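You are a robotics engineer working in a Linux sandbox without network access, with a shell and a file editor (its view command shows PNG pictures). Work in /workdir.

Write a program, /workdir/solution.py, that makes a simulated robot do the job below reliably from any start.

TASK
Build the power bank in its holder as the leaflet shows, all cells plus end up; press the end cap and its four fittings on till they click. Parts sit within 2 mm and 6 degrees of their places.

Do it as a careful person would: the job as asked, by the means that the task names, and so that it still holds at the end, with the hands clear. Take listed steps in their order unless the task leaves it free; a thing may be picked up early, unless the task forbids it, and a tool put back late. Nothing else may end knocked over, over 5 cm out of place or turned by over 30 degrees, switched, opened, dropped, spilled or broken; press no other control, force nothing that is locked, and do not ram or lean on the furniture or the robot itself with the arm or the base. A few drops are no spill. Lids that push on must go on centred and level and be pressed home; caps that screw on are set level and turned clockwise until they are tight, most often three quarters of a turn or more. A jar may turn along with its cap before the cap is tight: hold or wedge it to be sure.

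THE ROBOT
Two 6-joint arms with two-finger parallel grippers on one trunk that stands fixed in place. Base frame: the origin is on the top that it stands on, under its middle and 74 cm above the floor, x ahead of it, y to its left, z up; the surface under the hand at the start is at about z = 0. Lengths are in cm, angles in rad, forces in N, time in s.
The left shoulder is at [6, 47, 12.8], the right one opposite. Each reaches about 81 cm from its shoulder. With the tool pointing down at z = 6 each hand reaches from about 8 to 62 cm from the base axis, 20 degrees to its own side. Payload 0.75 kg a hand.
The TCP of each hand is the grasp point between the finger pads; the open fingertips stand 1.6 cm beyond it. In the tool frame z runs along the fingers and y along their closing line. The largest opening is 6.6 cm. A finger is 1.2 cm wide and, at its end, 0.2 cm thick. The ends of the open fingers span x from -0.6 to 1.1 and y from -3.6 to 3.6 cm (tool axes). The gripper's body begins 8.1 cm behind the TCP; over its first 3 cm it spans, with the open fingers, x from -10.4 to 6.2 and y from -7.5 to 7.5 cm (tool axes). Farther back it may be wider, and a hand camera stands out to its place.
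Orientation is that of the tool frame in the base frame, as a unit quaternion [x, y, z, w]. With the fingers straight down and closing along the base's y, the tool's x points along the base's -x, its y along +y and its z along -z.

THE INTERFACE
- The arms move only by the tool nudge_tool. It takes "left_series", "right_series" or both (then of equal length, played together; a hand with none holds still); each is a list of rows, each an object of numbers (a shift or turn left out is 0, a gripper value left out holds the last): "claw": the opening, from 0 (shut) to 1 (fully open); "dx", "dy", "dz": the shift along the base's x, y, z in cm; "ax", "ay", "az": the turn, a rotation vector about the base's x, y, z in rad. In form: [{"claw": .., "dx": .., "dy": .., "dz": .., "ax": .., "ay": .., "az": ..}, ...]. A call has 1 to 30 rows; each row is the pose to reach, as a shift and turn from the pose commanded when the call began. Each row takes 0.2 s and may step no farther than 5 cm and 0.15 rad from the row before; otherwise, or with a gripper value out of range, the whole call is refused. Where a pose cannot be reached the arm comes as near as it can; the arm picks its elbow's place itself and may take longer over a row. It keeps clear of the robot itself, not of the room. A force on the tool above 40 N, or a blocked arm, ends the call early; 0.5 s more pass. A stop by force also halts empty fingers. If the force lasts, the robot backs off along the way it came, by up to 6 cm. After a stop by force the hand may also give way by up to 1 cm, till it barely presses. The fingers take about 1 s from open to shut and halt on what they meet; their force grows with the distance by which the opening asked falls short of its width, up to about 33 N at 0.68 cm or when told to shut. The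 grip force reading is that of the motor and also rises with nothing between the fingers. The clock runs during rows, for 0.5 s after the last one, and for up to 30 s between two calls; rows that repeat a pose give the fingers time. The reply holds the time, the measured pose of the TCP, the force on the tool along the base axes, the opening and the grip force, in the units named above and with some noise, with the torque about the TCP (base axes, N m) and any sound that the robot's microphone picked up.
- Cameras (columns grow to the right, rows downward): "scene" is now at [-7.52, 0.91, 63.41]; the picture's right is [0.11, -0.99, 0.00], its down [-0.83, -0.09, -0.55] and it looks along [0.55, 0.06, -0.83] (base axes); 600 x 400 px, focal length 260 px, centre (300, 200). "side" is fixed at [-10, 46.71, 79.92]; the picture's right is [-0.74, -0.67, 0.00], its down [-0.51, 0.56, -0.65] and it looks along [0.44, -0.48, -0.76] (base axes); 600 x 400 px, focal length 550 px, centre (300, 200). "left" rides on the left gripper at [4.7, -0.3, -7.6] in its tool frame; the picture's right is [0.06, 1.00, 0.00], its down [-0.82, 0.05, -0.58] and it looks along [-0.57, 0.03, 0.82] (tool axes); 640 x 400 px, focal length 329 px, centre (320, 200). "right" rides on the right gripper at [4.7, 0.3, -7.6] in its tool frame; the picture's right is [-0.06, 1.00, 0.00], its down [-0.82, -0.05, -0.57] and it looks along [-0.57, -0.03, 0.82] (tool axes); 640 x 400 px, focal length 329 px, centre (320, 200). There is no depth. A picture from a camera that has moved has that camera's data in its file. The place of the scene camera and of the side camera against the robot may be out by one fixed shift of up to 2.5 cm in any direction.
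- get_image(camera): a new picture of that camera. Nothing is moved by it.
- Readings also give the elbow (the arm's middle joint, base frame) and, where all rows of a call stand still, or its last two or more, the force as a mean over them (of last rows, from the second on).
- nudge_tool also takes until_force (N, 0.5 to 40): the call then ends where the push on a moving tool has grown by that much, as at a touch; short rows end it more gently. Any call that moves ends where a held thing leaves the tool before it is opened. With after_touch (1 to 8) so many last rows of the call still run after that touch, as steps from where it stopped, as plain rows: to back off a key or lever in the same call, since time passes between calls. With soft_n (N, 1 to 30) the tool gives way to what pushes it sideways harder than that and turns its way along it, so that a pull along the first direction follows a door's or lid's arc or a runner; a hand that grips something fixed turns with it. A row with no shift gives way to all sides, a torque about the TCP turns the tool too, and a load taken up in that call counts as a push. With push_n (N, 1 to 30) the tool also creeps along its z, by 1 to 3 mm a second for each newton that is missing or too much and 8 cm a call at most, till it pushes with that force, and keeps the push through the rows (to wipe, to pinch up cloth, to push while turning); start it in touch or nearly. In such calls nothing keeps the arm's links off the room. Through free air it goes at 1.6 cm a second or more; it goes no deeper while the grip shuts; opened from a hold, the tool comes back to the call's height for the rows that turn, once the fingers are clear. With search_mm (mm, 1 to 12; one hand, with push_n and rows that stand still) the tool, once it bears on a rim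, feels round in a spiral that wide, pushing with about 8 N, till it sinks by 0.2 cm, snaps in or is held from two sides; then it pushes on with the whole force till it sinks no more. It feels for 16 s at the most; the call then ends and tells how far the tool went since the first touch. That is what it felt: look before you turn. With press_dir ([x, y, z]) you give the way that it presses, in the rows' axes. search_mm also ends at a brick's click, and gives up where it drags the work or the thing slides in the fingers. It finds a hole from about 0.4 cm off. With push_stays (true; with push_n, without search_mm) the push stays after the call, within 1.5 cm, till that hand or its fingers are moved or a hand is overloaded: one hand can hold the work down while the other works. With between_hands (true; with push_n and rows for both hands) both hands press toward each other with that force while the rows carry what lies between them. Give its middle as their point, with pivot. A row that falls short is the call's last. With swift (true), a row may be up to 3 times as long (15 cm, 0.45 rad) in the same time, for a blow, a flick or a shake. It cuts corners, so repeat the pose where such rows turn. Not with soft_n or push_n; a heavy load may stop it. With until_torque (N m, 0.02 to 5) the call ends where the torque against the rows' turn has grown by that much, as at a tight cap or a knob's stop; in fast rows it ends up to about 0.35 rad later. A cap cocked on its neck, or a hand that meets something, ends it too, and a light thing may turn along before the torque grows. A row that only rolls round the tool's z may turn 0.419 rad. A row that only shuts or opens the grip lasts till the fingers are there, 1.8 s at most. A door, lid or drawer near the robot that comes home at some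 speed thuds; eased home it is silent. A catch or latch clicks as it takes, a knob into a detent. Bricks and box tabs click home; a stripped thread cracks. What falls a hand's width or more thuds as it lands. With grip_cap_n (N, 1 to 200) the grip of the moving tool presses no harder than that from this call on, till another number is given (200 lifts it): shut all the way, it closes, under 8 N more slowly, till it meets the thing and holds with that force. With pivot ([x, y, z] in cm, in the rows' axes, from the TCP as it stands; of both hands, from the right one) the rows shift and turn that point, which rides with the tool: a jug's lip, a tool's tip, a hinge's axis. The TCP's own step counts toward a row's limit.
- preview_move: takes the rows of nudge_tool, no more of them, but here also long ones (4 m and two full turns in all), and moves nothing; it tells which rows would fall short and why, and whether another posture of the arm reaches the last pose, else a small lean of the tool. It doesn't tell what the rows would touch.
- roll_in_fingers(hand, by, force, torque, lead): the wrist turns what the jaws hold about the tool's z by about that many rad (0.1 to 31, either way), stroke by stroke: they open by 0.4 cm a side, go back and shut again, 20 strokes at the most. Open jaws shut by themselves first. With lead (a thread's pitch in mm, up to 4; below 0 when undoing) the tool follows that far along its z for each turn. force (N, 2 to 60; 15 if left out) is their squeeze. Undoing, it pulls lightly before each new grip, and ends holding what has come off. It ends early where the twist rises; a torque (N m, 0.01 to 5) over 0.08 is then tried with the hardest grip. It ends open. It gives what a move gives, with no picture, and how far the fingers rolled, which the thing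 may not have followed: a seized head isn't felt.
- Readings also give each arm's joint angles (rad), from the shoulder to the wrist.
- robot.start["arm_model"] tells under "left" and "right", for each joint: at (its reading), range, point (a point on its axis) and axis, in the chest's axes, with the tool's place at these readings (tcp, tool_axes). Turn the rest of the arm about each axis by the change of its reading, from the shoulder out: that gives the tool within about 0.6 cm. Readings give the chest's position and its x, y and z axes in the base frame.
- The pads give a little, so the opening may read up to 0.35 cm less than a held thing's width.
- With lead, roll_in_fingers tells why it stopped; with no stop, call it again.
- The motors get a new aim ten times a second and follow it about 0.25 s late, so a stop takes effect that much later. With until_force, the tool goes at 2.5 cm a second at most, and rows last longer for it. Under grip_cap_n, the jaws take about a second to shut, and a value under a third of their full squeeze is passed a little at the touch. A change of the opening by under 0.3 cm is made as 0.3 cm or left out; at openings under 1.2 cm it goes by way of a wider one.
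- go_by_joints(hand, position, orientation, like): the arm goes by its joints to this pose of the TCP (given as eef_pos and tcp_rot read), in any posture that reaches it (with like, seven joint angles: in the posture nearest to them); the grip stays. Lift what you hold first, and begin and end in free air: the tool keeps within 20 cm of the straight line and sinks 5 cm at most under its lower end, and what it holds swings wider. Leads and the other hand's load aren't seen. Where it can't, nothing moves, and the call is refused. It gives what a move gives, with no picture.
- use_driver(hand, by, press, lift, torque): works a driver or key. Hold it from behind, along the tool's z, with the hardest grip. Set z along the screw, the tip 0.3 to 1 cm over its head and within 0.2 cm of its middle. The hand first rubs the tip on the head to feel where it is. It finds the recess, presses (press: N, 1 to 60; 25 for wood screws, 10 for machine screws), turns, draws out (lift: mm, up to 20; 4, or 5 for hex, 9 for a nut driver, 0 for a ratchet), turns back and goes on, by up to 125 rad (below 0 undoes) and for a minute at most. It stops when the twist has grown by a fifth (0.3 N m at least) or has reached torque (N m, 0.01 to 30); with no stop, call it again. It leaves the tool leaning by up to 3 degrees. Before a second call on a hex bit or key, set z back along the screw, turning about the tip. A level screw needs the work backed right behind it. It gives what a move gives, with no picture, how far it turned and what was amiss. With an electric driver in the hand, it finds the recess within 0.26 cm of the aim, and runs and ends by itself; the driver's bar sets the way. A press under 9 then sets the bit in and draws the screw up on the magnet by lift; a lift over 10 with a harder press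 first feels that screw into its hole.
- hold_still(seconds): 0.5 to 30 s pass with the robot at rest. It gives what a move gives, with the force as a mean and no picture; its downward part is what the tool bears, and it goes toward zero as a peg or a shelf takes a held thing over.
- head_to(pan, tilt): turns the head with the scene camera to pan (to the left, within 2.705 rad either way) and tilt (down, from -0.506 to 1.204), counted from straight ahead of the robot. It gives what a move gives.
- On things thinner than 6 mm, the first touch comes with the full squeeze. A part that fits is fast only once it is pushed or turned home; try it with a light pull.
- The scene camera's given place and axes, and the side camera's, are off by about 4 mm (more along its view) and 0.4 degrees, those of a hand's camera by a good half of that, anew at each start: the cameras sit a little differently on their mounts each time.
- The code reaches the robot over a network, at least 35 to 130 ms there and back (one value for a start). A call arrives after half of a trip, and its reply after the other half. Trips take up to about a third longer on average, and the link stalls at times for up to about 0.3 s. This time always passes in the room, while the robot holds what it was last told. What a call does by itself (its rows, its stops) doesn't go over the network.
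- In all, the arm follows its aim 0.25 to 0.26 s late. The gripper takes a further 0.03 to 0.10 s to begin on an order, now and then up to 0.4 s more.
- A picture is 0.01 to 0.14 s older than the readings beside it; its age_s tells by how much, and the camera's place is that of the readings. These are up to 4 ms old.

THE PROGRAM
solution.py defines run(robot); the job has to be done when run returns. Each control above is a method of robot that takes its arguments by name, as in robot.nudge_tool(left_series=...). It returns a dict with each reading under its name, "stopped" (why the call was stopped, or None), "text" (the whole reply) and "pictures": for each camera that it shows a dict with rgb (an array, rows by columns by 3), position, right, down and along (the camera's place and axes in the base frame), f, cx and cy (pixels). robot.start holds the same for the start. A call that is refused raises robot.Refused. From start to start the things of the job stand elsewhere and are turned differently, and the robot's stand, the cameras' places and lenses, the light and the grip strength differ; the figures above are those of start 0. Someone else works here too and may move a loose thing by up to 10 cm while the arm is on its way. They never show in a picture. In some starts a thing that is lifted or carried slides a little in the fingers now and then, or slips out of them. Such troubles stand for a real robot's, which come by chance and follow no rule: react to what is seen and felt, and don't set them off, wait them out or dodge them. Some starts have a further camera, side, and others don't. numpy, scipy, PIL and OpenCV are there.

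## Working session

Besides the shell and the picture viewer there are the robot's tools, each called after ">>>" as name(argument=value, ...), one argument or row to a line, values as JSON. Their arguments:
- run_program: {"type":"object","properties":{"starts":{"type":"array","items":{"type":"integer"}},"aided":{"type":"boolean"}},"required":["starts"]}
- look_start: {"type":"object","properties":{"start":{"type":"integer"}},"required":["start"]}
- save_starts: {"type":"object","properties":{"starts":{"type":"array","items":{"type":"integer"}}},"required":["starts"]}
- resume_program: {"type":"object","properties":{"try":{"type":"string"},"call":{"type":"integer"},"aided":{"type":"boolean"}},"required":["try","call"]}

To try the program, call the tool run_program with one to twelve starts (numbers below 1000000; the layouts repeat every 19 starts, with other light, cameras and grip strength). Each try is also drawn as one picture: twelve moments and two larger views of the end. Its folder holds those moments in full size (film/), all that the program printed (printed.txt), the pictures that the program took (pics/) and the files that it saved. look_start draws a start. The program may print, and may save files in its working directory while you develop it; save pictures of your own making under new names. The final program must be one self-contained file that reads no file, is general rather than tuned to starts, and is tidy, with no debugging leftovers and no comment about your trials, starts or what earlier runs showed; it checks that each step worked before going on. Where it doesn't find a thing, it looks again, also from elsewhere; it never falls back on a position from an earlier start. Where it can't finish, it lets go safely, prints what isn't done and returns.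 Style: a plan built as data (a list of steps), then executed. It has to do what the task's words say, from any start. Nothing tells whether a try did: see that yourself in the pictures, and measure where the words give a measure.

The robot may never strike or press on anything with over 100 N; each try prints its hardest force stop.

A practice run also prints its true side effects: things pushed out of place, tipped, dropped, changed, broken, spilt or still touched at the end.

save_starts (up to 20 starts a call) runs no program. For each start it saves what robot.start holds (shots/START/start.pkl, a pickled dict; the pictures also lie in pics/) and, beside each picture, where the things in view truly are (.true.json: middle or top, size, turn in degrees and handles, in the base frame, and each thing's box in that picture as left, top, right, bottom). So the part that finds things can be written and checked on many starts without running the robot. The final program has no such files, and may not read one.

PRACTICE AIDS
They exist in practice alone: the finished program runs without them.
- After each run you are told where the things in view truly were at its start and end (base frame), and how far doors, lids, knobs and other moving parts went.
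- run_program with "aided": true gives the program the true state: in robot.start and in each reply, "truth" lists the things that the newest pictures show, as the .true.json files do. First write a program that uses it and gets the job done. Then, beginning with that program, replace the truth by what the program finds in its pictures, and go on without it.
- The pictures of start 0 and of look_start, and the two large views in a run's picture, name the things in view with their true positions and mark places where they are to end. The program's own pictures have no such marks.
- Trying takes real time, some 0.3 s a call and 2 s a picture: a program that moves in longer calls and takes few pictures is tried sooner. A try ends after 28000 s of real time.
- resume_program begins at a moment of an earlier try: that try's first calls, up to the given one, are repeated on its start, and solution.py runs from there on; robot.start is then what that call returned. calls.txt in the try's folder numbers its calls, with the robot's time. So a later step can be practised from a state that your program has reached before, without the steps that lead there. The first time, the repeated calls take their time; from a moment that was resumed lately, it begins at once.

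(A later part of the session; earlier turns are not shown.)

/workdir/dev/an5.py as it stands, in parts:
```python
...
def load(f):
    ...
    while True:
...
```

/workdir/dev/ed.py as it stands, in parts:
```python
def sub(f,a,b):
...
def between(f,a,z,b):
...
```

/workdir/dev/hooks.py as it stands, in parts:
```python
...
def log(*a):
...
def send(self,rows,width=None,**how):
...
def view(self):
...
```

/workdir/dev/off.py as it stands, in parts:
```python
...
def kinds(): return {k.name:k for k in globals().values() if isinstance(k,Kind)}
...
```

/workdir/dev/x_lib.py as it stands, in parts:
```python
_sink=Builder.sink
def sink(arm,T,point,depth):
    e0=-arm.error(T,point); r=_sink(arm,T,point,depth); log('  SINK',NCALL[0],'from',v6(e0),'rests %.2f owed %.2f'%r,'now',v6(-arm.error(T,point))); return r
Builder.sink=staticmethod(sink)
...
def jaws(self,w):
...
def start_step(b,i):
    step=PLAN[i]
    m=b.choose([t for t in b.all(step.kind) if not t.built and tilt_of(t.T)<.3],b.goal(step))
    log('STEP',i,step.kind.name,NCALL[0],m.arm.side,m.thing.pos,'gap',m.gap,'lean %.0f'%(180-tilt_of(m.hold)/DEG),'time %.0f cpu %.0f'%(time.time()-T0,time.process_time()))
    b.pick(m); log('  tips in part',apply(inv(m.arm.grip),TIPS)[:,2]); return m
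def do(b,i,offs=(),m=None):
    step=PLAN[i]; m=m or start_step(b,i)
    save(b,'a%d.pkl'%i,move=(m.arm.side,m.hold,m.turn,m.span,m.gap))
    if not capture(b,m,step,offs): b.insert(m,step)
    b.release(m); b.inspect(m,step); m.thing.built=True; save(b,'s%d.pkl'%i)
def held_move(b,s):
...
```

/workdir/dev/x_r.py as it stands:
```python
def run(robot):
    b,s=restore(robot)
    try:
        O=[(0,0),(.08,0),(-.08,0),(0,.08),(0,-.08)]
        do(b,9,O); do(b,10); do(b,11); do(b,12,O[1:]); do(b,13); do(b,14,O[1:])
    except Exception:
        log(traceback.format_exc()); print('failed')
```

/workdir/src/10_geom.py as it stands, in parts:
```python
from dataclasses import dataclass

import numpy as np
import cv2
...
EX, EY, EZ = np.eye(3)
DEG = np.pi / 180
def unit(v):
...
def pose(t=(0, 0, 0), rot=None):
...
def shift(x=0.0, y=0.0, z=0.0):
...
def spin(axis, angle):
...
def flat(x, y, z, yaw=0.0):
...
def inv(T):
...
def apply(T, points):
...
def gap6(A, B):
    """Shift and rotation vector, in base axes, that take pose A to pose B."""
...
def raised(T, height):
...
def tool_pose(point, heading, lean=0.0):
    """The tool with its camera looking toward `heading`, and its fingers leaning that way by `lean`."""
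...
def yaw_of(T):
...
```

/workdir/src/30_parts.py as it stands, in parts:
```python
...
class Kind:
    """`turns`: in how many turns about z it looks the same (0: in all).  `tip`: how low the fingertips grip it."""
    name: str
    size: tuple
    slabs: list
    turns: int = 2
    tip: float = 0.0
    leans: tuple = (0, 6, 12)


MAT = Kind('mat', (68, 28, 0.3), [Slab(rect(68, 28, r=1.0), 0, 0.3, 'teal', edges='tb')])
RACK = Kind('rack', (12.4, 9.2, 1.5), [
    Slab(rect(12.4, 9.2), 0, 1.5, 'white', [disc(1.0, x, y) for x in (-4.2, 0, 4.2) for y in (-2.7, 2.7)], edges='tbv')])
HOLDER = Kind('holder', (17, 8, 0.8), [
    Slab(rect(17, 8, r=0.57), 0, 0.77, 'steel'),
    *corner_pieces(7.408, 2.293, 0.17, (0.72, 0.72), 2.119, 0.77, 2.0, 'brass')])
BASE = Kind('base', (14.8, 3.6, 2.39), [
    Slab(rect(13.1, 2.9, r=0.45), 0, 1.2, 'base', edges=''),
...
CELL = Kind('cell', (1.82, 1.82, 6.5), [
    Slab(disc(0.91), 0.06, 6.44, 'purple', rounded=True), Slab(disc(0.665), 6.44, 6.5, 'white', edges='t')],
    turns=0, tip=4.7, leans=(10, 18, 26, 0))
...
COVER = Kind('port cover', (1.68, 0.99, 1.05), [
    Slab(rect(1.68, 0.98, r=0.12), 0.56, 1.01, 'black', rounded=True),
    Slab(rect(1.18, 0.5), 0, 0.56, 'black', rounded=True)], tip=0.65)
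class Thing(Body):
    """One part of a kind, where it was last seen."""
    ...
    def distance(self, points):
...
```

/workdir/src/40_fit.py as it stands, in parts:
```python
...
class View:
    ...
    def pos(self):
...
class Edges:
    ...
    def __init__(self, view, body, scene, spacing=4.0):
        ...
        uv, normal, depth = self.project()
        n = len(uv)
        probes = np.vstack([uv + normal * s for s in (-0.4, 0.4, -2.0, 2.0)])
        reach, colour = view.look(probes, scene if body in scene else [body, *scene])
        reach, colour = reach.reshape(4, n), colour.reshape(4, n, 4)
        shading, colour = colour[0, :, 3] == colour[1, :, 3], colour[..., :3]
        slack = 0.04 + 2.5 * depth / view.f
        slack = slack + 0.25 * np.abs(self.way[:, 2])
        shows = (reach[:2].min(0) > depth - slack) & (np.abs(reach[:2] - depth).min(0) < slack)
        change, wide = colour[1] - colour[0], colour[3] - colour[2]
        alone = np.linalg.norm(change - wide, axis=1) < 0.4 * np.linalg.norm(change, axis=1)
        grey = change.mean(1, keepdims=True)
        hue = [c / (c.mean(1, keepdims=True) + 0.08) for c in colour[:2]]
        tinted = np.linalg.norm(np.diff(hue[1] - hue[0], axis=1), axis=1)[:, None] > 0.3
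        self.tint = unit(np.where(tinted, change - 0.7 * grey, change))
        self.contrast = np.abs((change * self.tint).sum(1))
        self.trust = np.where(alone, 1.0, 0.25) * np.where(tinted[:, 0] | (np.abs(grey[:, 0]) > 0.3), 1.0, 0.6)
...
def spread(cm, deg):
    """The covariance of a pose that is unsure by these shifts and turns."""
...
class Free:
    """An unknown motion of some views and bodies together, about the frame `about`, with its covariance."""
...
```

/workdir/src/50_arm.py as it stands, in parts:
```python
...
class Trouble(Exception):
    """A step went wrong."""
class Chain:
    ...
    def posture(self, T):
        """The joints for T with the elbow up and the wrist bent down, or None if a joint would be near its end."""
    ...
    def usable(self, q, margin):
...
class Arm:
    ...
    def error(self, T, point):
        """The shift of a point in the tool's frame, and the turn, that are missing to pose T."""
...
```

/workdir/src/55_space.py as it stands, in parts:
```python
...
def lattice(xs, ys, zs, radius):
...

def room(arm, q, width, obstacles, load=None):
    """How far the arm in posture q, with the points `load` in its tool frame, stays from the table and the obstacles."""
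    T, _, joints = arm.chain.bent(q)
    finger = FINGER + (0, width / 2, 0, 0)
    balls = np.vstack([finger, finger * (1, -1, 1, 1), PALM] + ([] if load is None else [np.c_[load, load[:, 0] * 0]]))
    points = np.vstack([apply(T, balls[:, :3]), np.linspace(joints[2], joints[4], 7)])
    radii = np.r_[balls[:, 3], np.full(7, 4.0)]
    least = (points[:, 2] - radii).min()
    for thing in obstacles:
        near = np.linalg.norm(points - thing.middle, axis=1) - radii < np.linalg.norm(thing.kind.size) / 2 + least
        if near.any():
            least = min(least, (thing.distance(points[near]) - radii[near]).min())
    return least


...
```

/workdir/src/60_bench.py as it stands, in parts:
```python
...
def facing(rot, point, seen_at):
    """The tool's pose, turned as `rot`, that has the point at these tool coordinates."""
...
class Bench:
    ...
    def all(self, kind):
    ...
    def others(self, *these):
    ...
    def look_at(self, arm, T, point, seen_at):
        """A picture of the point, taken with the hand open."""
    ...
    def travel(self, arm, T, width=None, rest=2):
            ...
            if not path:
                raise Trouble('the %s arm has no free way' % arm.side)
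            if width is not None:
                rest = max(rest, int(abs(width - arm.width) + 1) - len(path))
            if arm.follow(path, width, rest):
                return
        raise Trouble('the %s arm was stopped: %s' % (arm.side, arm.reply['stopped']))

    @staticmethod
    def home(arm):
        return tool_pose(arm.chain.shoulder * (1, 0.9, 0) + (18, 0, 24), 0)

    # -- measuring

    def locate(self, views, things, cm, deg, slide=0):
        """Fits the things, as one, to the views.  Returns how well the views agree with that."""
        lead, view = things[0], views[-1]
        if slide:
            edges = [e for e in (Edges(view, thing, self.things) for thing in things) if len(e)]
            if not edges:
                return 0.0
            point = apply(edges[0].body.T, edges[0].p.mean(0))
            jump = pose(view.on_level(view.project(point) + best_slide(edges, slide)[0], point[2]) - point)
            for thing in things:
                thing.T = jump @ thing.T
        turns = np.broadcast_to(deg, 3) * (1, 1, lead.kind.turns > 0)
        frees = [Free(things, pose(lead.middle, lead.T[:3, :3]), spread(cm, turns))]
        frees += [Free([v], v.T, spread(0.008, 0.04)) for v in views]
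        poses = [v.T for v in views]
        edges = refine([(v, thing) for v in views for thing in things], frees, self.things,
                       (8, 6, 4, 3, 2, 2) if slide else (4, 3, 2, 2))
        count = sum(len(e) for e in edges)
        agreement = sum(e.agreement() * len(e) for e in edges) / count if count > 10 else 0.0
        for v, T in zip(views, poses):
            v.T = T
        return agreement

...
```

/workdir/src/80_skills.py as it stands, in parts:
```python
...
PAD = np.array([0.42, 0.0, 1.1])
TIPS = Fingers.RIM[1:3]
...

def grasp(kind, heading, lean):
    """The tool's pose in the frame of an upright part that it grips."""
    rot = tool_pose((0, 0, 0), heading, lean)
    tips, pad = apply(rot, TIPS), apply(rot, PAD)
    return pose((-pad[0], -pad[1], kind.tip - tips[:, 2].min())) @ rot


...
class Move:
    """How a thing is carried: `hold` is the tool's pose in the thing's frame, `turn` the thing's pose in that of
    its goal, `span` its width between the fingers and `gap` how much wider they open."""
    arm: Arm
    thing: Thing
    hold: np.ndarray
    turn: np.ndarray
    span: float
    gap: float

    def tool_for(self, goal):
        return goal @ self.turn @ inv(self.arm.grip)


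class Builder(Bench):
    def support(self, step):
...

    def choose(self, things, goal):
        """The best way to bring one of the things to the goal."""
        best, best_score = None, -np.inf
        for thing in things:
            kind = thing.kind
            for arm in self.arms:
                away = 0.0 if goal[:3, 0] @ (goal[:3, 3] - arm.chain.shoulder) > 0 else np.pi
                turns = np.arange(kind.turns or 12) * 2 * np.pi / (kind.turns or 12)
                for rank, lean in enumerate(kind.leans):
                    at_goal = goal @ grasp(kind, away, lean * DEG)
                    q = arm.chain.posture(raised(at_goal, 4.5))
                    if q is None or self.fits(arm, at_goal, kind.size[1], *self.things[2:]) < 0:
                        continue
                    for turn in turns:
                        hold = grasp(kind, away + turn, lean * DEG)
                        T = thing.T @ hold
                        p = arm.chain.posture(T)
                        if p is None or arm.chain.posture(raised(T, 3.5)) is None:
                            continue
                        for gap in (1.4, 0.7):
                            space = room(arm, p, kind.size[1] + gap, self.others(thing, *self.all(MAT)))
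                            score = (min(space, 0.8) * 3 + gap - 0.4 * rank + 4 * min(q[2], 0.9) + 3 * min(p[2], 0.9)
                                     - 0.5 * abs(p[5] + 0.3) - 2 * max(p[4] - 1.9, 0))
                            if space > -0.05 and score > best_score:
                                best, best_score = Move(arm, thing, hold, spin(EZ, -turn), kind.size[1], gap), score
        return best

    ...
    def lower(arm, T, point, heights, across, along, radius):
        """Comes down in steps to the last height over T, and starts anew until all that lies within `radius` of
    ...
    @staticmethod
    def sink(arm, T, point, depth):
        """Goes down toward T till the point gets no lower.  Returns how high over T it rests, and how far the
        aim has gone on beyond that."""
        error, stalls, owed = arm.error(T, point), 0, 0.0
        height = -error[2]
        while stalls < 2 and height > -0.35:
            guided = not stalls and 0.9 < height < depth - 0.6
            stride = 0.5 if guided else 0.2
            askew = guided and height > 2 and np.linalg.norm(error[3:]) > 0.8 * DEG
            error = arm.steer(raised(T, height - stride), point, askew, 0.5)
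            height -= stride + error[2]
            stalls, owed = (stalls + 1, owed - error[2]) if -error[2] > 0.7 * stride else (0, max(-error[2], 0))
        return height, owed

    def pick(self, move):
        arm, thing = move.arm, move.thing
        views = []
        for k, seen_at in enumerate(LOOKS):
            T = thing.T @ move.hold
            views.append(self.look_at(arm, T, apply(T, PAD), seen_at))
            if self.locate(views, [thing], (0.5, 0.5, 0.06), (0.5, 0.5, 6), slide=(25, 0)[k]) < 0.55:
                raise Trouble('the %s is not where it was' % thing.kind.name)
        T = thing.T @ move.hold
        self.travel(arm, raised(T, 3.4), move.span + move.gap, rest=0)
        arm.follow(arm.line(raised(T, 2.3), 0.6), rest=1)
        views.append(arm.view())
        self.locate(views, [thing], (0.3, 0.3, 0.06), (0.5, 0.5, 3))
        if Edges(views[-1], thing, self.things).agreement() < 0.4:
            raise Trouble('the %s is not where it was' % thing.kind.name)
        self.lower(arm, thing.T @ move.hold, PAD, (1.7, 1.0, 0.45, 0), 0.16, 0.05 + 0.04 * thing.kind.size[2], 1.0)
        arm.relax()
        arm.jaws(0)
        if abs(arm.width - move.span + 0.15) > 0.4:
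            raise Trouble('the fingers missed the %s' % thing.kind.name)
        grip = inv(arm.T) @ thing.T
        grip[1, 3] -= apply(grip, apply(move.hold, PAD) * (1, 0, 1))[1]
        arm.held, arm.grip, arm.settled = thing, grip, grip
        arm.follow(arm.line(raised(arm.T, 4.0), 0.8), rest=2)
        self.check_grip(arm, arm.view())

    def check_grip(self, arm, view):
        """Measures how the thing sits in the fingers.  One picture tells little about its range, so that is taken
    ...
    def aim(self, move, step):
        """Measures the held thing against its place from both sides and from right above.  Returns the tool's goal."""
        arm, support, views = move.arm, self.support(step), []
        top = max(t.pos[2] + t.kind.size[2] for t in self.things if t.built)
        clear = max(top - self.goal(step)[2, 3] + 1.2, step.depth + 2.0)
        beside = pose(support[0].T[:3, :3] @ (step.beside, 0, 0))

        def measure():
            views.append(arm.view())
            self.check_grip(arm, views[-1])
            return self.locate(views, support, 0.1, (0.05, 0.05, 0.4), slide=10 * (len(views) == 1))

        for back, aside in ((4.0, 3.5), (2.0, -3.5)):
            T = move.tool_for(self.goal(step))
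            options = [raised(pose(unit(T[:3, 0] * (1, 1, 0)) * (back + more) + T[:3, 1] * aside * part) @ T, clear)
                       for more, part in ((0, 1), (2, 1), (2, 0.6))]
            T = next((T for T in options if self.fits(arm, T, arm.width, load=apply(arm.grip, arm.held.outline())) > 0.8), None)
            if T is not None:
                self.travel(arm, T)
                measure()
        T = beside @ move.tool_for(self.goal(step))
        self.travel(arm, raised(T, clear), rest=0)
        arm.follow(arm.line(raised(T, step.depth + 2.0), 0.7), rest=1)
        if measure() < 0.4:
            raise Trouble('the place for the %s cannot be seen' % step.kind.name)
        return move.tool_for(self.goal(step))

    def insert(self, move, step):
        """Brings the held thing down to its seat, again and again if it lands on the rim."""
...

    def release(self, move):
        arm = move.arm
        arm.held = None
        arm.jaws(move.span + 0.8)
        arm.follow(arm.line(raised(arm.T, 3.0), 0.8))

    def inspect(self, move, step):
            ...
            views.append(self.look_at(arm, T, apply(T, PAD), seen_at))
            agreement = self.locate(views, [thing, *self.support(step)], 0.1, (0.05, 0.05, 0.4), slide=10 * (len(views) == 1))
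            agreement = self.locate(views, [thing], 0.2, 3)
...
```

View /workdir/v/a.png

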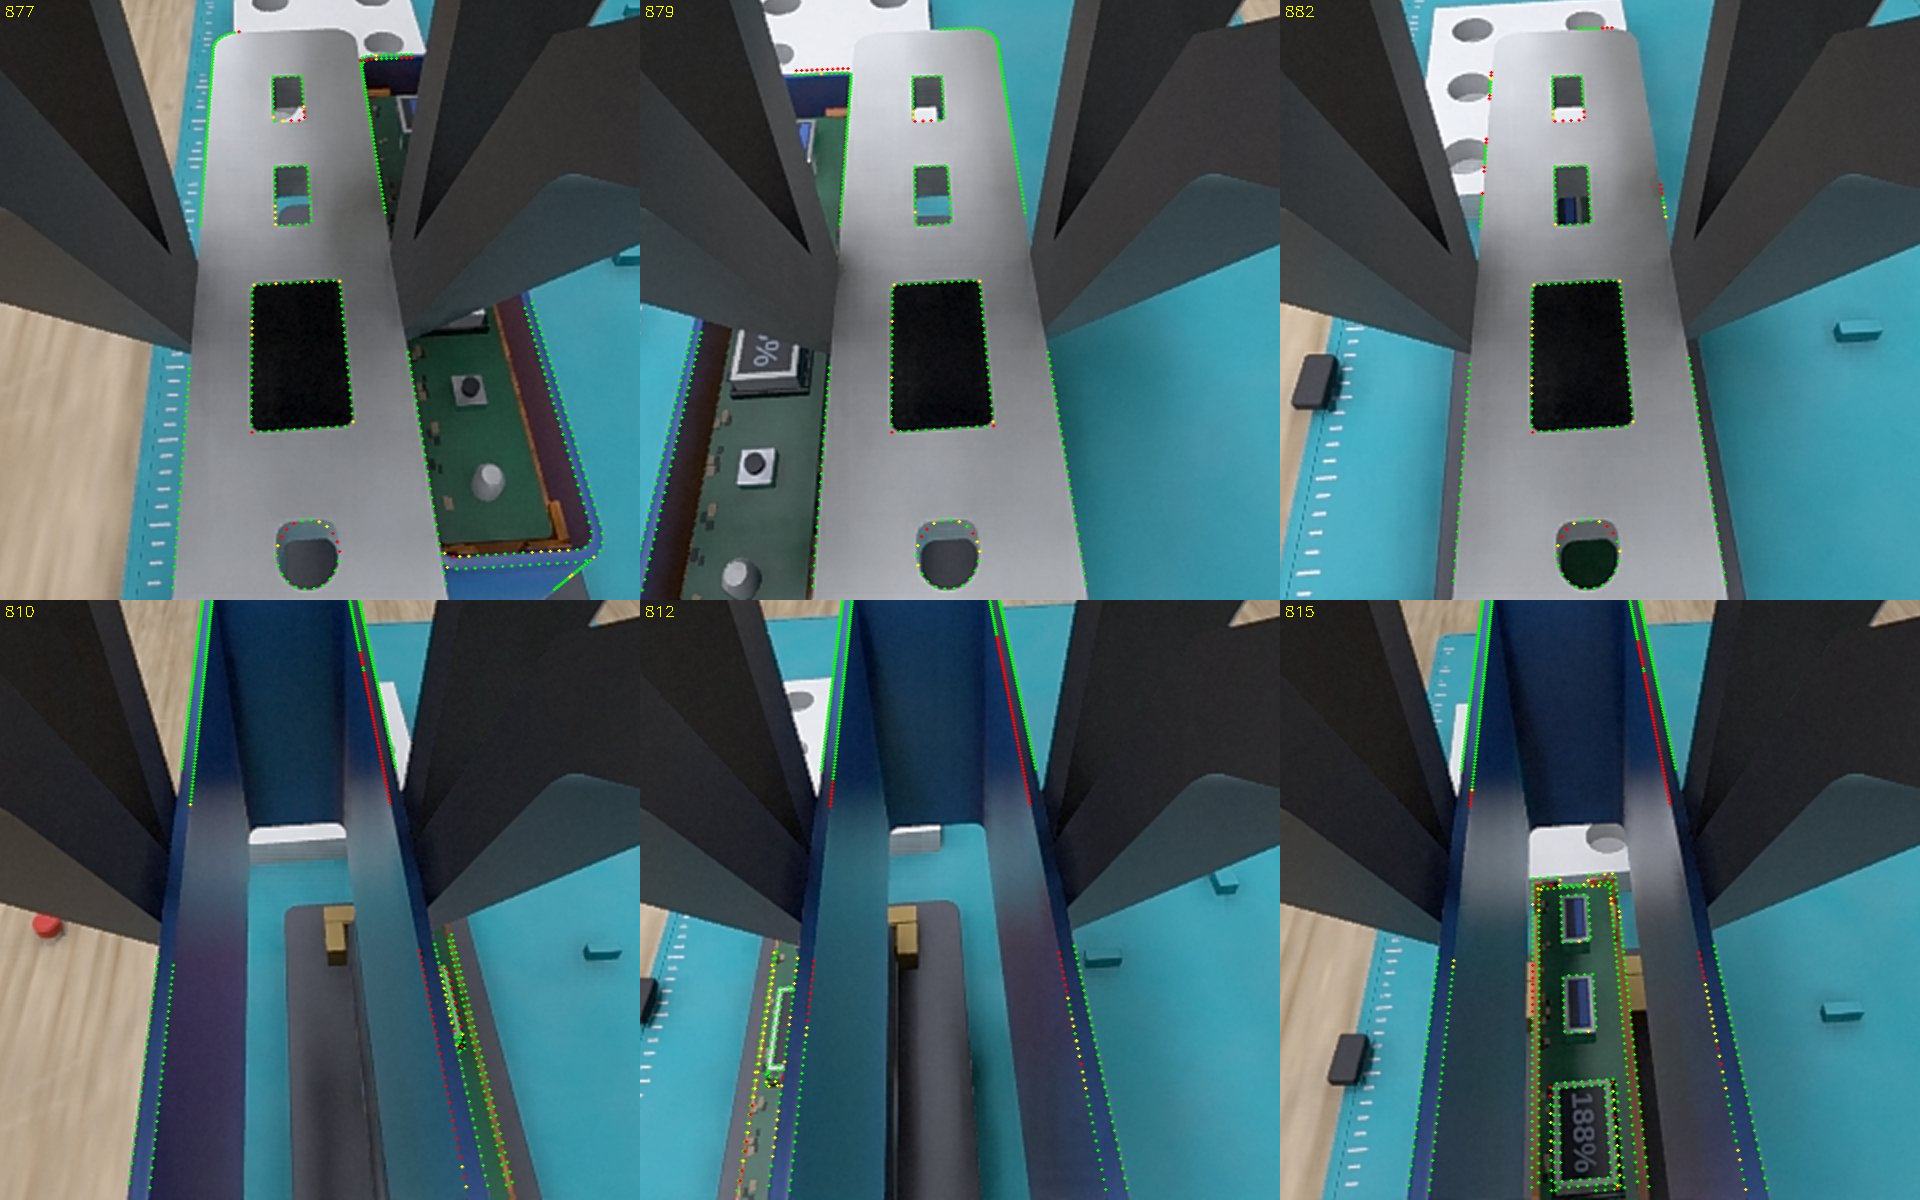

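```bash
cd /workdir && python3 - <<'P'
import sys; sys.path.insert(0,'dev')
from ed import *
sub('src/40_fit.py',"shows = (reach[:2].min(0) > depth - slack) & (np.abs(reach[:2] - depth).min(0) < slack)",
 "shows = (reach[:2].min(0) > depth - slack) & (np.abs(reach[:2] - depth).min(0) < slack) & (reach.min(0) > depth - 1.5)")
sub('src/60_bench.py',"""        frees += [Free([v], v.T, spread(0.008, 0.04)) for v in views]
""","""        for v in views:
            apart = np.linalg.norm(gap6(v.T, view.T) * (0.01, 0.01, 0.01, 1, 1, 1))
            frees.append(Free([v], v.T, spread(0.01 + 0.15 * apart, 0.04 + 0.3 * apart)))
""")
f='src/80_skills.py'
sub(f,"""            return self.locate(views, support, 0.1, (0.05, 0.05, 0.4), slide=10 * (len(views) == 1))
""","""            marks.append(self.locate(views, support, (0.1, 0.1, 0.04), (0.05, 0.05, 0.4), slide=10 * (len(views) == 1)))
""")
sub(f,"arm, support, views = move.arm, self.support(step), []","arm, support, views, marks = move.arm, self.support(step), [], []")
sub(f,"        if measure() < 0.4:\n","        measure()\n        if max(marks) < 0.45:\n")
sub(f,"""def grasp(kind, heading, lean):
    \"\"\"The tool's pose in the frame of an upright part that it grips.\"\"\"
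    rot = tool_pose((0, 0, 0), heading, lean)
    tips, pad = apply(rot, TIPS), apply(rot, PAD)
    return pose((-pad[0], -pad[1], kind.tip - tips[:, 2].min())) @ rot
""","""def grasp(tip, heading, lean):
    \"\"\"The tool's pose in the frame of an upright part that it grips with the fingertips at that height.\"\"\"
    rot = tool_pose((0, 0, 0), heading, lean)
    tips, pad = apply(rot, TIPS), apply(rot, PAD)
    return pose((-pad[0], -pad[1], tip - tips[:, 2].min())) @ rot


def upright(T):
    \"\"\"The tool's pose T with its fingers pointing nearly straight down.\"\"\"
    heading = np.arctan2(-T[0, 1], T[1, 1])
    lean = np.arcsin(T[:2, 2] @ (np.cos(heading), np.sin(heading)))
    return tool_pose(T[:3, 3], heading, np.clip(lean, -6 * DEG, 26 * DEG))
""")
between(f,"    def choose(self","    @staticmethod\n    def lower",'''    def rate(self, move):
        """How good a way to pick the thing up this is; sets the gap of the fingers."""
        arm, T = move.arm, move.thing.T @ move.hold
        q = arm.chain.posture(T)
        if q is None or arm.chain.posture(raised(T, 3.5)) is None:
            return -np.inf
        scores = {}
        for gap in (1.4, 0.7):
            space = room(arm, q, move.span + gap, self.others(move.thing, *self.all(MAT)))
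            scores[gap] = min(space, 0.8) * 3 + gap if space > -0.12 else -np.inf
        move.gap = max(scores, key=scores.get)
        return scores[move.gap] + 3 * min(q[2], 0.9) - 0.5 * abs(q[5] + 0.3) - 2 * max(q[4] - 1.9, 0)

    def choose(self, things, goal):
        """The best way to bring one of the things, which all stand upright, to the goal; None if there is none."""
        best, best_score = None, -np.inf
        for thing, arm in product(things, self.arms):
            kind = thing.kind
            tip = max(kind.tip, 0.06) if thing.pos[2] < 0.65 else kind.tip
            away = 0.0 if goal[:3, 0] @ (goal[:3, 3] - arm.chain.shoulder) > 0 else np.pi
            for rank, lean in enumerate(kind.leans):
                at_goal = goal @ grasp(tip, away, lean * DEG)
                q = arm.chain.posture(raised(at_goal, 4.5))
                if q is None or arm.chain.posture(at_goal) is None:
                    continue
                for angle in np.arange(kind.turns or 12) * 2 * np.pi / (kind.turns or 12):
                    move = Move(arm, thing, grasp(tip, away + angle, lean * DEG), spin(EZ, -angle), kind.size[1])
                    score = self.rate(move) - 0.4 * rank + 4 * min(q[2], 0.9)
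                    if score > best_score:
                        best, best_score = move, score
        return best

    def righting_moves(self, thing):
        """The ways to grip a thing such that the wrist can turn it upright, or on its side if it is upside down."""
        kind, up = thing.kind, thing.T[2, :3]
        if kind.turns or abs(up[2]) > 0.95:
            axes = [spin(EZ, angle)[:3, 0] for angle in np.arange(0, 360, 90 if kind.turns else 45) * DEG]
        else:
            axes = [unit(np.cross(EZ, up)) * sign for sign in (1, -1)]
        height = min(kind.tip + 0.4, kind.size[2] - 0.2)
        for axis in axes:
            span = np.abs(axis) @ kind.size if kind.turns else kind.size[0]
            rests = [np.eye(4)] if up[2] > -0.35 else [spin(axis, sign * np.pi / 2) for sign in (1, -1)] * (kind.size[0] < 3)
            if abs(axis @ up) > 0.25 or span > 5:
                continue
            across = thing.T[:3, :3] @ axis
            point = apply(thing.T, (0, 0, kind.size[2] - height if up[2] < -0.35 and kind is CELL else height))
            for rest, lean in product(map(kind.resting, rests), range(-60, 61, 15)):
                hold = inv(thing.T) @ facing(tool_pose((0, 0, 0), np.arctan2(-across[0], across[1]), lean * DEG), point, PAD)
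                steepness = [-(T @ hold)[2, 2] for T in (thing.T, rest)]
                if min(steepness) > 0.45:
                    tips = [apply(T @ hold, TIPS)[:, 2].min() - apply(T, kind.corners)[:, 2].min() for T in (thing.T, rest)]
                    hold = hold @ shift(z=min(0, *[(tip - 0.08) / steep for tip, steep in zip(tips, steepness)]))
                    for arm in self.arms:
                        yield Move(arm, thing, hold, rest, span), min(steepness)

    def spot(self, move):
        """A free place on the bare table where the hand can set the thing down; None if there is none."""
        arm, thing, hold = move.arm, move.thing, move.turn @ move.hold
        points = lattice(np.arange(2, 50, 3.0), np.arange(-39, 46, 3.0), [0], 0)[:, :3]
        radius = np.hypot(*apply(move.turn, thing.kind.corners)[:, :2].T).max()
        for other in self.others(thing):
            points = points[other.distance(points) > radius + {MAT: 1.5, HOLDER: 10}.get(other.kind, 5)]
        reach = np.linalg.norm(points - arm.chain.shoulder * (1, 1, 0), axis=1)
        cost = np.linalg.norm(points - thing.pos, axis=1) + 2 * np.abs(reach - 36)
        for point in points[np.argsort(cost)][:25]:
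            outward = np.arctan2(*(point - arm.chain.shoulder)[1::-1]) - np.arctan2(-hold[0, 1], hold[1, 1])
            for angle in (0, -45, 45, -90, 90, -135, 135):
                goal = flat(*point, outward + angle * DEG)
                q = arm.chain.posture(goal @ hold)
                if (q is not None and arm.chain.usable(q, 0.2) and arm.chain.posture(raised(goal @ hold, 5)) is not None
                        and room(arm, q, arm.full, self.others(thing), table=False) > 2
                        and room(arm, q, move.span, []) > -0.12):
                    return goal
        return None

    def stand_up(self, things):
        """Sets one of the things down on a free spot, where it can be gripped as it has to be."""
        rated = [(self.rate(move) + 6 * steepness, move) for thing in things for move, steepness in self.righting_moves(thing)]
        for score, move in sorted(rated, key=lambda pair: -pair[0])[:12]:
            goal = self.spot(move) if score > -np.inf else None
            if goal is not None:
                self.pick(move)
                return self.set_down(move, goal)
        raise Trouble('there is no way to grip the %s' % things[0].kind.name)

    def set_down(self, move, goal):
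        arm = move.arm
        self.travel(arm, raised(move.tool_for(goal), 2.5))
        self.check_grip(arm, arm.view())
        T, foot = move.tool_for(goal), apply(arm.grip @ inv(move.turn), (0, 0, 0))
        self.lower(arm, T, foot, (1.7, 1.1, 0.6), 1.0, 0.3, 0)
        arm.send([(0, 0, self.sink(arm, T, foot, 0, patience=1)[1], 0, 0, 0)])
        move.thing.T = flat(*apply(arm.T, foot)[:2], 0, yaw_of(goal)) @ move.turn
        self.release(move, 1.6)

''')
sub(f,"""    span: float
    gap: float
""","""    span: float
    gap: float = 1.4
""")
sub(f,"def sink(arm, T, point, depth):","def sink(arm, T, point, depth, patience=2):")
sub(f,"while stalls < 2 and","while stalls < patience and")
sub(f,"""    def release(self, move):
        arm = move.arm
        arm.held = None
        arm.jaws(move.span + 0.8)""","""    @staticmethod
    def release(move, gap):
        arm = move.arm
        arm.held = None
        arm.jaws(move.span + gap)""")
sub(f,"views.append(self.look_at(arm, T, apply(T, PAD), seen_at))\n            if self.locate","views.append(self.look_at(arm, upright(T), apply(T, PAD), seen_at))\n            if self.locate")
sub(f,"            agreement = self.locate(views, [thing, *self.support(step)], 0.1,","            self.locate(views, [thing, *self.support(step)], 0.1,")
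sub('src/10_geom.py',"from dataclasses import dataclass\n","from dataclasses import dataclass\nfrom itertools import product\n")
sub('src/30_parts.py',"""    leans: tuple = (0, 6, 12)
""","""    leans: tuple = (0, 6, 12)

    @property
    def corners(self):
        return np.vstack([np.c_[s.a, np.full(len(s.a), z)][~s.in_hole] for s in self.slabs for z in (s.z0, s.z1)])

    def resting(self, rot):
        \"\"\"Its pose when it lies on the ground turned like this, with its middle over the origin.\"\"\"
        return pose((*-apply(rot, (0, 0, self.size[2] / 2))[:2], -apply(rot, self.corners)[:, 2].min())) @ rot
""")
sub('src/55_space.py',"def room(arm, q, width, obstacles, load=None):","def room(arm, q, width, obstacles, load=None, table=True):")
sub('src/55_space.py',"least = (points[:, 2] - radii).min()","least = (points[:, 2] - radii).min() if table else 5.0")
sub('src/60_bench.py',"""    def locate(self, views, things, cm, deg, slide=0):
        \"\"\"Fits the things, as one, to the views.  Returns how well the views agree with that.\"\"\"""",
"""    def locate(self, views, things, cm, deg, slide=0):
        \"\"\"Fits the things, as one, to the views.  They may be off by these shifts and turns along and about the
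        base axes.  Returns how well the views agree with the result.\"\"\"""")
sub('src/60_bench.py',"""        turns = np.broadcast_to(deg, 3) * (1, 1, lead.kind.turns > 0)
        frees = [Free(things, pose(lead.middle, lead.T[:3, :3]), spread(cm, turns))]
""","""        turns = np.broadcast_to(deg, 3) * (1, 1, lead.kind.turns > 0 or abs(lead.T[2, 2]) < 0.9)
        frees = [Free(things, pose(lead.middle), spread(cm, turns))]
""")
sub('dev/x_lib.py',"def sink(arm,T,point,depth):\n    e0=-arm.error(T,point); r=_sink(arm,T,point,depth)","def sink(arm,T,point,depth,**k):\n    e0=-arm.error(T,point); r=_sink(arm,T,point,depth,**k)")
sub('dev/x_lib.py',"b.release(m);","b.release(m,.8);")
sub('dev/x_lib.py',"    log('STEP',i,","""    if m is None:
        b.stand_up([t for t in b.all(step.kind) if not t.built]); return start_step(b,i)
    log('STEP',i,""")
sub('dev/x_r.py',"do(b,9,O); do(b,10); do(b,11); do(b,12,O[1:]); do(b,13); do(b,14,O[1:])","do(b,11); do(b,12,O[1:]); do(b,13); do(b,14,O[1:]); do(b,15)")
P
cat dev/an9.py; cat > dev/an14.py <<'P'
exec(open('/workdir/dev/off.py').read())
import time
def offline(state,shot):
    class R: start=pickle.load(open('/workdir/shots/%d/start.pkl'%shot,'rb'))
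    s=pickle.load(open(state,'rb')); b=Builder(R); K=kinds()
    for name,size,T,built in s['things']:
        t=Thing(K.get(name) or Kind(name,size,[]),T); t.built=built and name!='holder'; b.things.append(t)
    for a,(e,m,sl,f,h,g) in zip(b.arms,s['arms']): a.chain.errors,a.mount=e,m
    return b
if __name__=='__main__':
    b=offline('runs/021_start18/s14.pkl',18)
    c=[t for t in b.all(COVER) if not t.built]; t0=time.time()
    rated=[(b.rate(m)+6*s,m) for m,s in b.righting_moves(c[0])]
    for sc,m in sorted(rated,key=lambda p:-p[0])[:6]:
        T=m.thing.T@m.hold; g=b.spot(m); print(round(sc,2),m.arm.side,T[:3,2],T[:3,1],m.span,m.gap,None if g is None else g[:3,3],time.time()-t0)
P
python3 dev/an14.py && dev/build.sh dev/hooks.py dev/x_lib.py dev/x_r.py runs/023_start18/s10.pkl && echo ok
```

```text
exec(open('/workdir/dev/off.py').read())
import base64
class R: start=pickle.load(open('/workdir/shots/18/start.pkl','rb'))
def offline(f,n=18):
    R.start=pickle.load(open('/workdir/shots/%d/start.pkl'%n,'rb')); s=pickle.load(open(f,'rb')); R.start.update(s['model'])
    b=Builder(R); K=kinds()
    for name,size,T,built in s['things']:
        t=Thing(K.get(name) or Kind(name,size,[]),T); t.built=built; b.things.append(t)
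    for a,(e,m,sl,f,h,g) in zip(b.arms,s['arms']): a.chain.errors,a.mount=e,m
    return b
b=offline('runs/019_start18/s8.pkl')
bd=b.one(BOARD); bd.T=bd.T@spin(EZ,np.pi)
for k,g in ((GAUGE,bd.T@shift(WINDOW,0,.16)),(SLEEVE,bd.T@shift(0,0,-6)),(CAP,bd.T@shift(0,0,1)),(RED,bd.T@shift(3.3,0,1.5)),(YELLOW,bd.T@shift(5,0,1.5)),(COVER,bd.T@shift(-2,0,1.5))):
    m=b.choose(b.all(k),g) if b.all(k) else None; print(k.name,m and (m.arm.side,m.gap,180-tilt_of(m.hold)/DEG))
11.77 left [ 0. -0. -1.] [0.07 1.   0.  ] 1.6800000000000002 1.4 [14. 12.  0.] 0.29384660720825195
11.69 right [ 0. -0. -1.] [0.07 1.   0.  ] 1.6800000000000002 1.4 [ 14. -12.   0.] 0.30036282539367676
11.31 right [ 0.26 -0.02 -0.97] [-0.07 -1.    0.  ] 1.68 1.4 [ 14. -12.   0.] 0.306652307510376
11.27 left [ 0.26 -0.02 -0.97] [-0.07 -1.    0.  ] 1.68 1.4 [14. 12.  0.] 0.31284666061401367
11.11 left [ 0.26 -0.02 -0.97] [0.07 1.   0.  ] 1.6800000000000002 1.4 [14. 12.  0.] 0.3191378116607666
11.06 right [ 0.26 -0.02 -0.97] [0.07 1.   0.  ] 1.6800000000000002 1.4 [ 14. -12.   0.] 0.32536864280700684
ok
```

```bash
cd /workdir && ls && wc -l src/*.py dev/*.py && ls runs | tail -5 && python3 -c "import ast;ast.parse(open('solution.py').read());print('ok')" && cat dev/x_r.py dev/x_lib.py
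```

```text
dev
pics
runs
shots
solution.py
src
start0
v
   109 src/10_geom.py
   110 src/20_solid.py
   110 src/30_parts.py
   254 src/40_fit.py
    48 src/45_hand.py
   214 src/50_arm.py
    68 src/55_space.py
   139 src/60_bench.py
   290 src/80_skills.py
    25 src/90_plan.py
    17 dev/an1.py
     8 dev/an10.py
     6 dev/an11.py
     9 dev/an12.py
    11 dev/an13.py
    15 dev/an14.py
     8 dev/an2.py
     8 dev/an3.py
    12 dev/an4.py
    23 dev/an5.py
    24 dev/an6.py
    13 dev/an7.py
     7 dev/an8.py
    14 dev/an9.py
    47 dev/base0.py
    38 dev/bundle.py
    28 dev/cal1.py
    20 dev/cal2.py
    33 dev/cal3.py
    45 dev/cal4.py
    33 dev/cal5.py
    26 dev/dims.py
     6 dev/ed.py
    44 dev/fing.py
    34 dev/fing2.py
    98 dev/hooks.py
    27 dev/kin0.py
    31 dev/off.py
    15 dev/ov.py
   105 dev/parts_D.py
    10 dev/plot.py
    26 dev/rect.py
    12 dev/sheet.py
    24 dev/vis.py
    49 dev/x_collect.py
    43 dev/x_lib.py
     7 dev/x_r.py
    21 dev/x_servo.py
    24 dev/x_servo2.py
    11 dev/x_t1.py
  2399 total
019_start18
020_start18
021_start18
022_start18
023_start18
ok
def run(robot):
    b,s=restore(robot)
    try:
        O=[(0,0),(.08,0),(-.08,0),(0,.08),(0,-.08)]
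        do(b,11); do(b,12,O[1:]); do(b,13); do(b,14,O[1:]); do(b,15)
    except Exception:
        log(traceback.format_exc()); print('failed')
_sink=Builder.sink
def sink(arm,T,point,depth,**k):
    e0=-arm.error(T,point); r=_sink(arm,T,point,depth,**k); log('  SINK',NCALL[0],'from',v6(e0),'rests %.2f owed %.2f'%r,'now',v6(-arm.error(T,point))); return r
Builder.sink=staticmethod(sink)
_press=Arm.press
def press(self):
    T=self.T; n=NCALL[0]; _press(self); log('  PRESS',NCALL[0]-n-1,'steps, clicked',self.clicked,v6(gap6(T,self.T)))
Arm.press=press
_relax=Arm.relax
def relax(self):
    T=self.T; _relax(self); log('  relax',v6(gap6(T,self.T)))
Arm.relax=relax
_jaws=Arm.jaws
def jaws(self,w):
    T=self.T; _jaws(self,w); log('  jaws',v6(gap6(T,self.T)),'w',self.width)
Arm.jaws=jaws
_inspect=Builder.inspect
def inspect(self,m,step):
    r=_inspect(self,m,step); g=self.goal(step)@(np.eye(4) if r else m.turn); log('RESULT',step.kind.name,r,v6(log6(inv(g)@m.thing.T))); return r
Builder.inspect=inspect
def capture(b,m,step,offs):
    arm=m.arm; k=step.kind
    for o in offs:
        T=pose(b.goal(step)[:3,:2]@o)@b.aim(m,step); foot=arm.grip[:3,3]; arm.clicked=False
        b.lower(arm, raised(T, step.depth), foot, (1.4, 1.0, 0.7, 0.45, 0.2), 0.06, 0.25, k.size[0] / 2 * (k.turns > 0))
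        h,owed=b.sink(arm,T,foot,step.depth); log('CAPTURE',k.name,o,'h %.2f'%h,'at',np.round(apply(inv(b.goal(step)),arm.held.pos)*10,1),arm.clicked)
        arm.send([(0,0,owed,0,0,0)])
        if arm.clicked: return True
        arm.follow(arm.line(raised(T,step.depth+2.2),.6))
def start_step(b,i):
    step=PLAN[i]
    m=b.choose([t for t in b.all(step.kind) if not t.built and tilt_of(t.T)<.3],b.goal(step))
    if m is None:
        b.stand_up([t for t in b.all(step.kind) if not t.built]); return start_step(b,i)
    log('STEP',i,step.kind.name,NCALL[0],m.arm.side,m.thing.pos,'gap',m.gap,'lean %.0f'%(180-tilt_of(m.hold)/DEG),'time %.0f cpu %.0f'%(time.time()-T0,time.process_time()))
    b.pick(m); log('  tips in part',apply(inv(m.arm.grip),TIPS)[:,2]); return m
def do(b,i,offs=(),m=None):
    step=PLAN[i]; m=m or start_step(b,i)
    save(b,'a%d.pkl'%i,move=(m.arm.side,m.hold,m.turn,m.span,m.gap))
    if not capture(b,m,step,offs): b.insert(m,step)
    b.release(m,.8); b.inspect(m,step); m.thing.built=True; save(b,'s%d.pkl'%i)
def held_move(b,s):
    arm=[a for a in b.arms if a.side==s['move'][0]][0]; arm.settled=arm.grip; return Move(arm,arm.held,*s['move'][1:])
```

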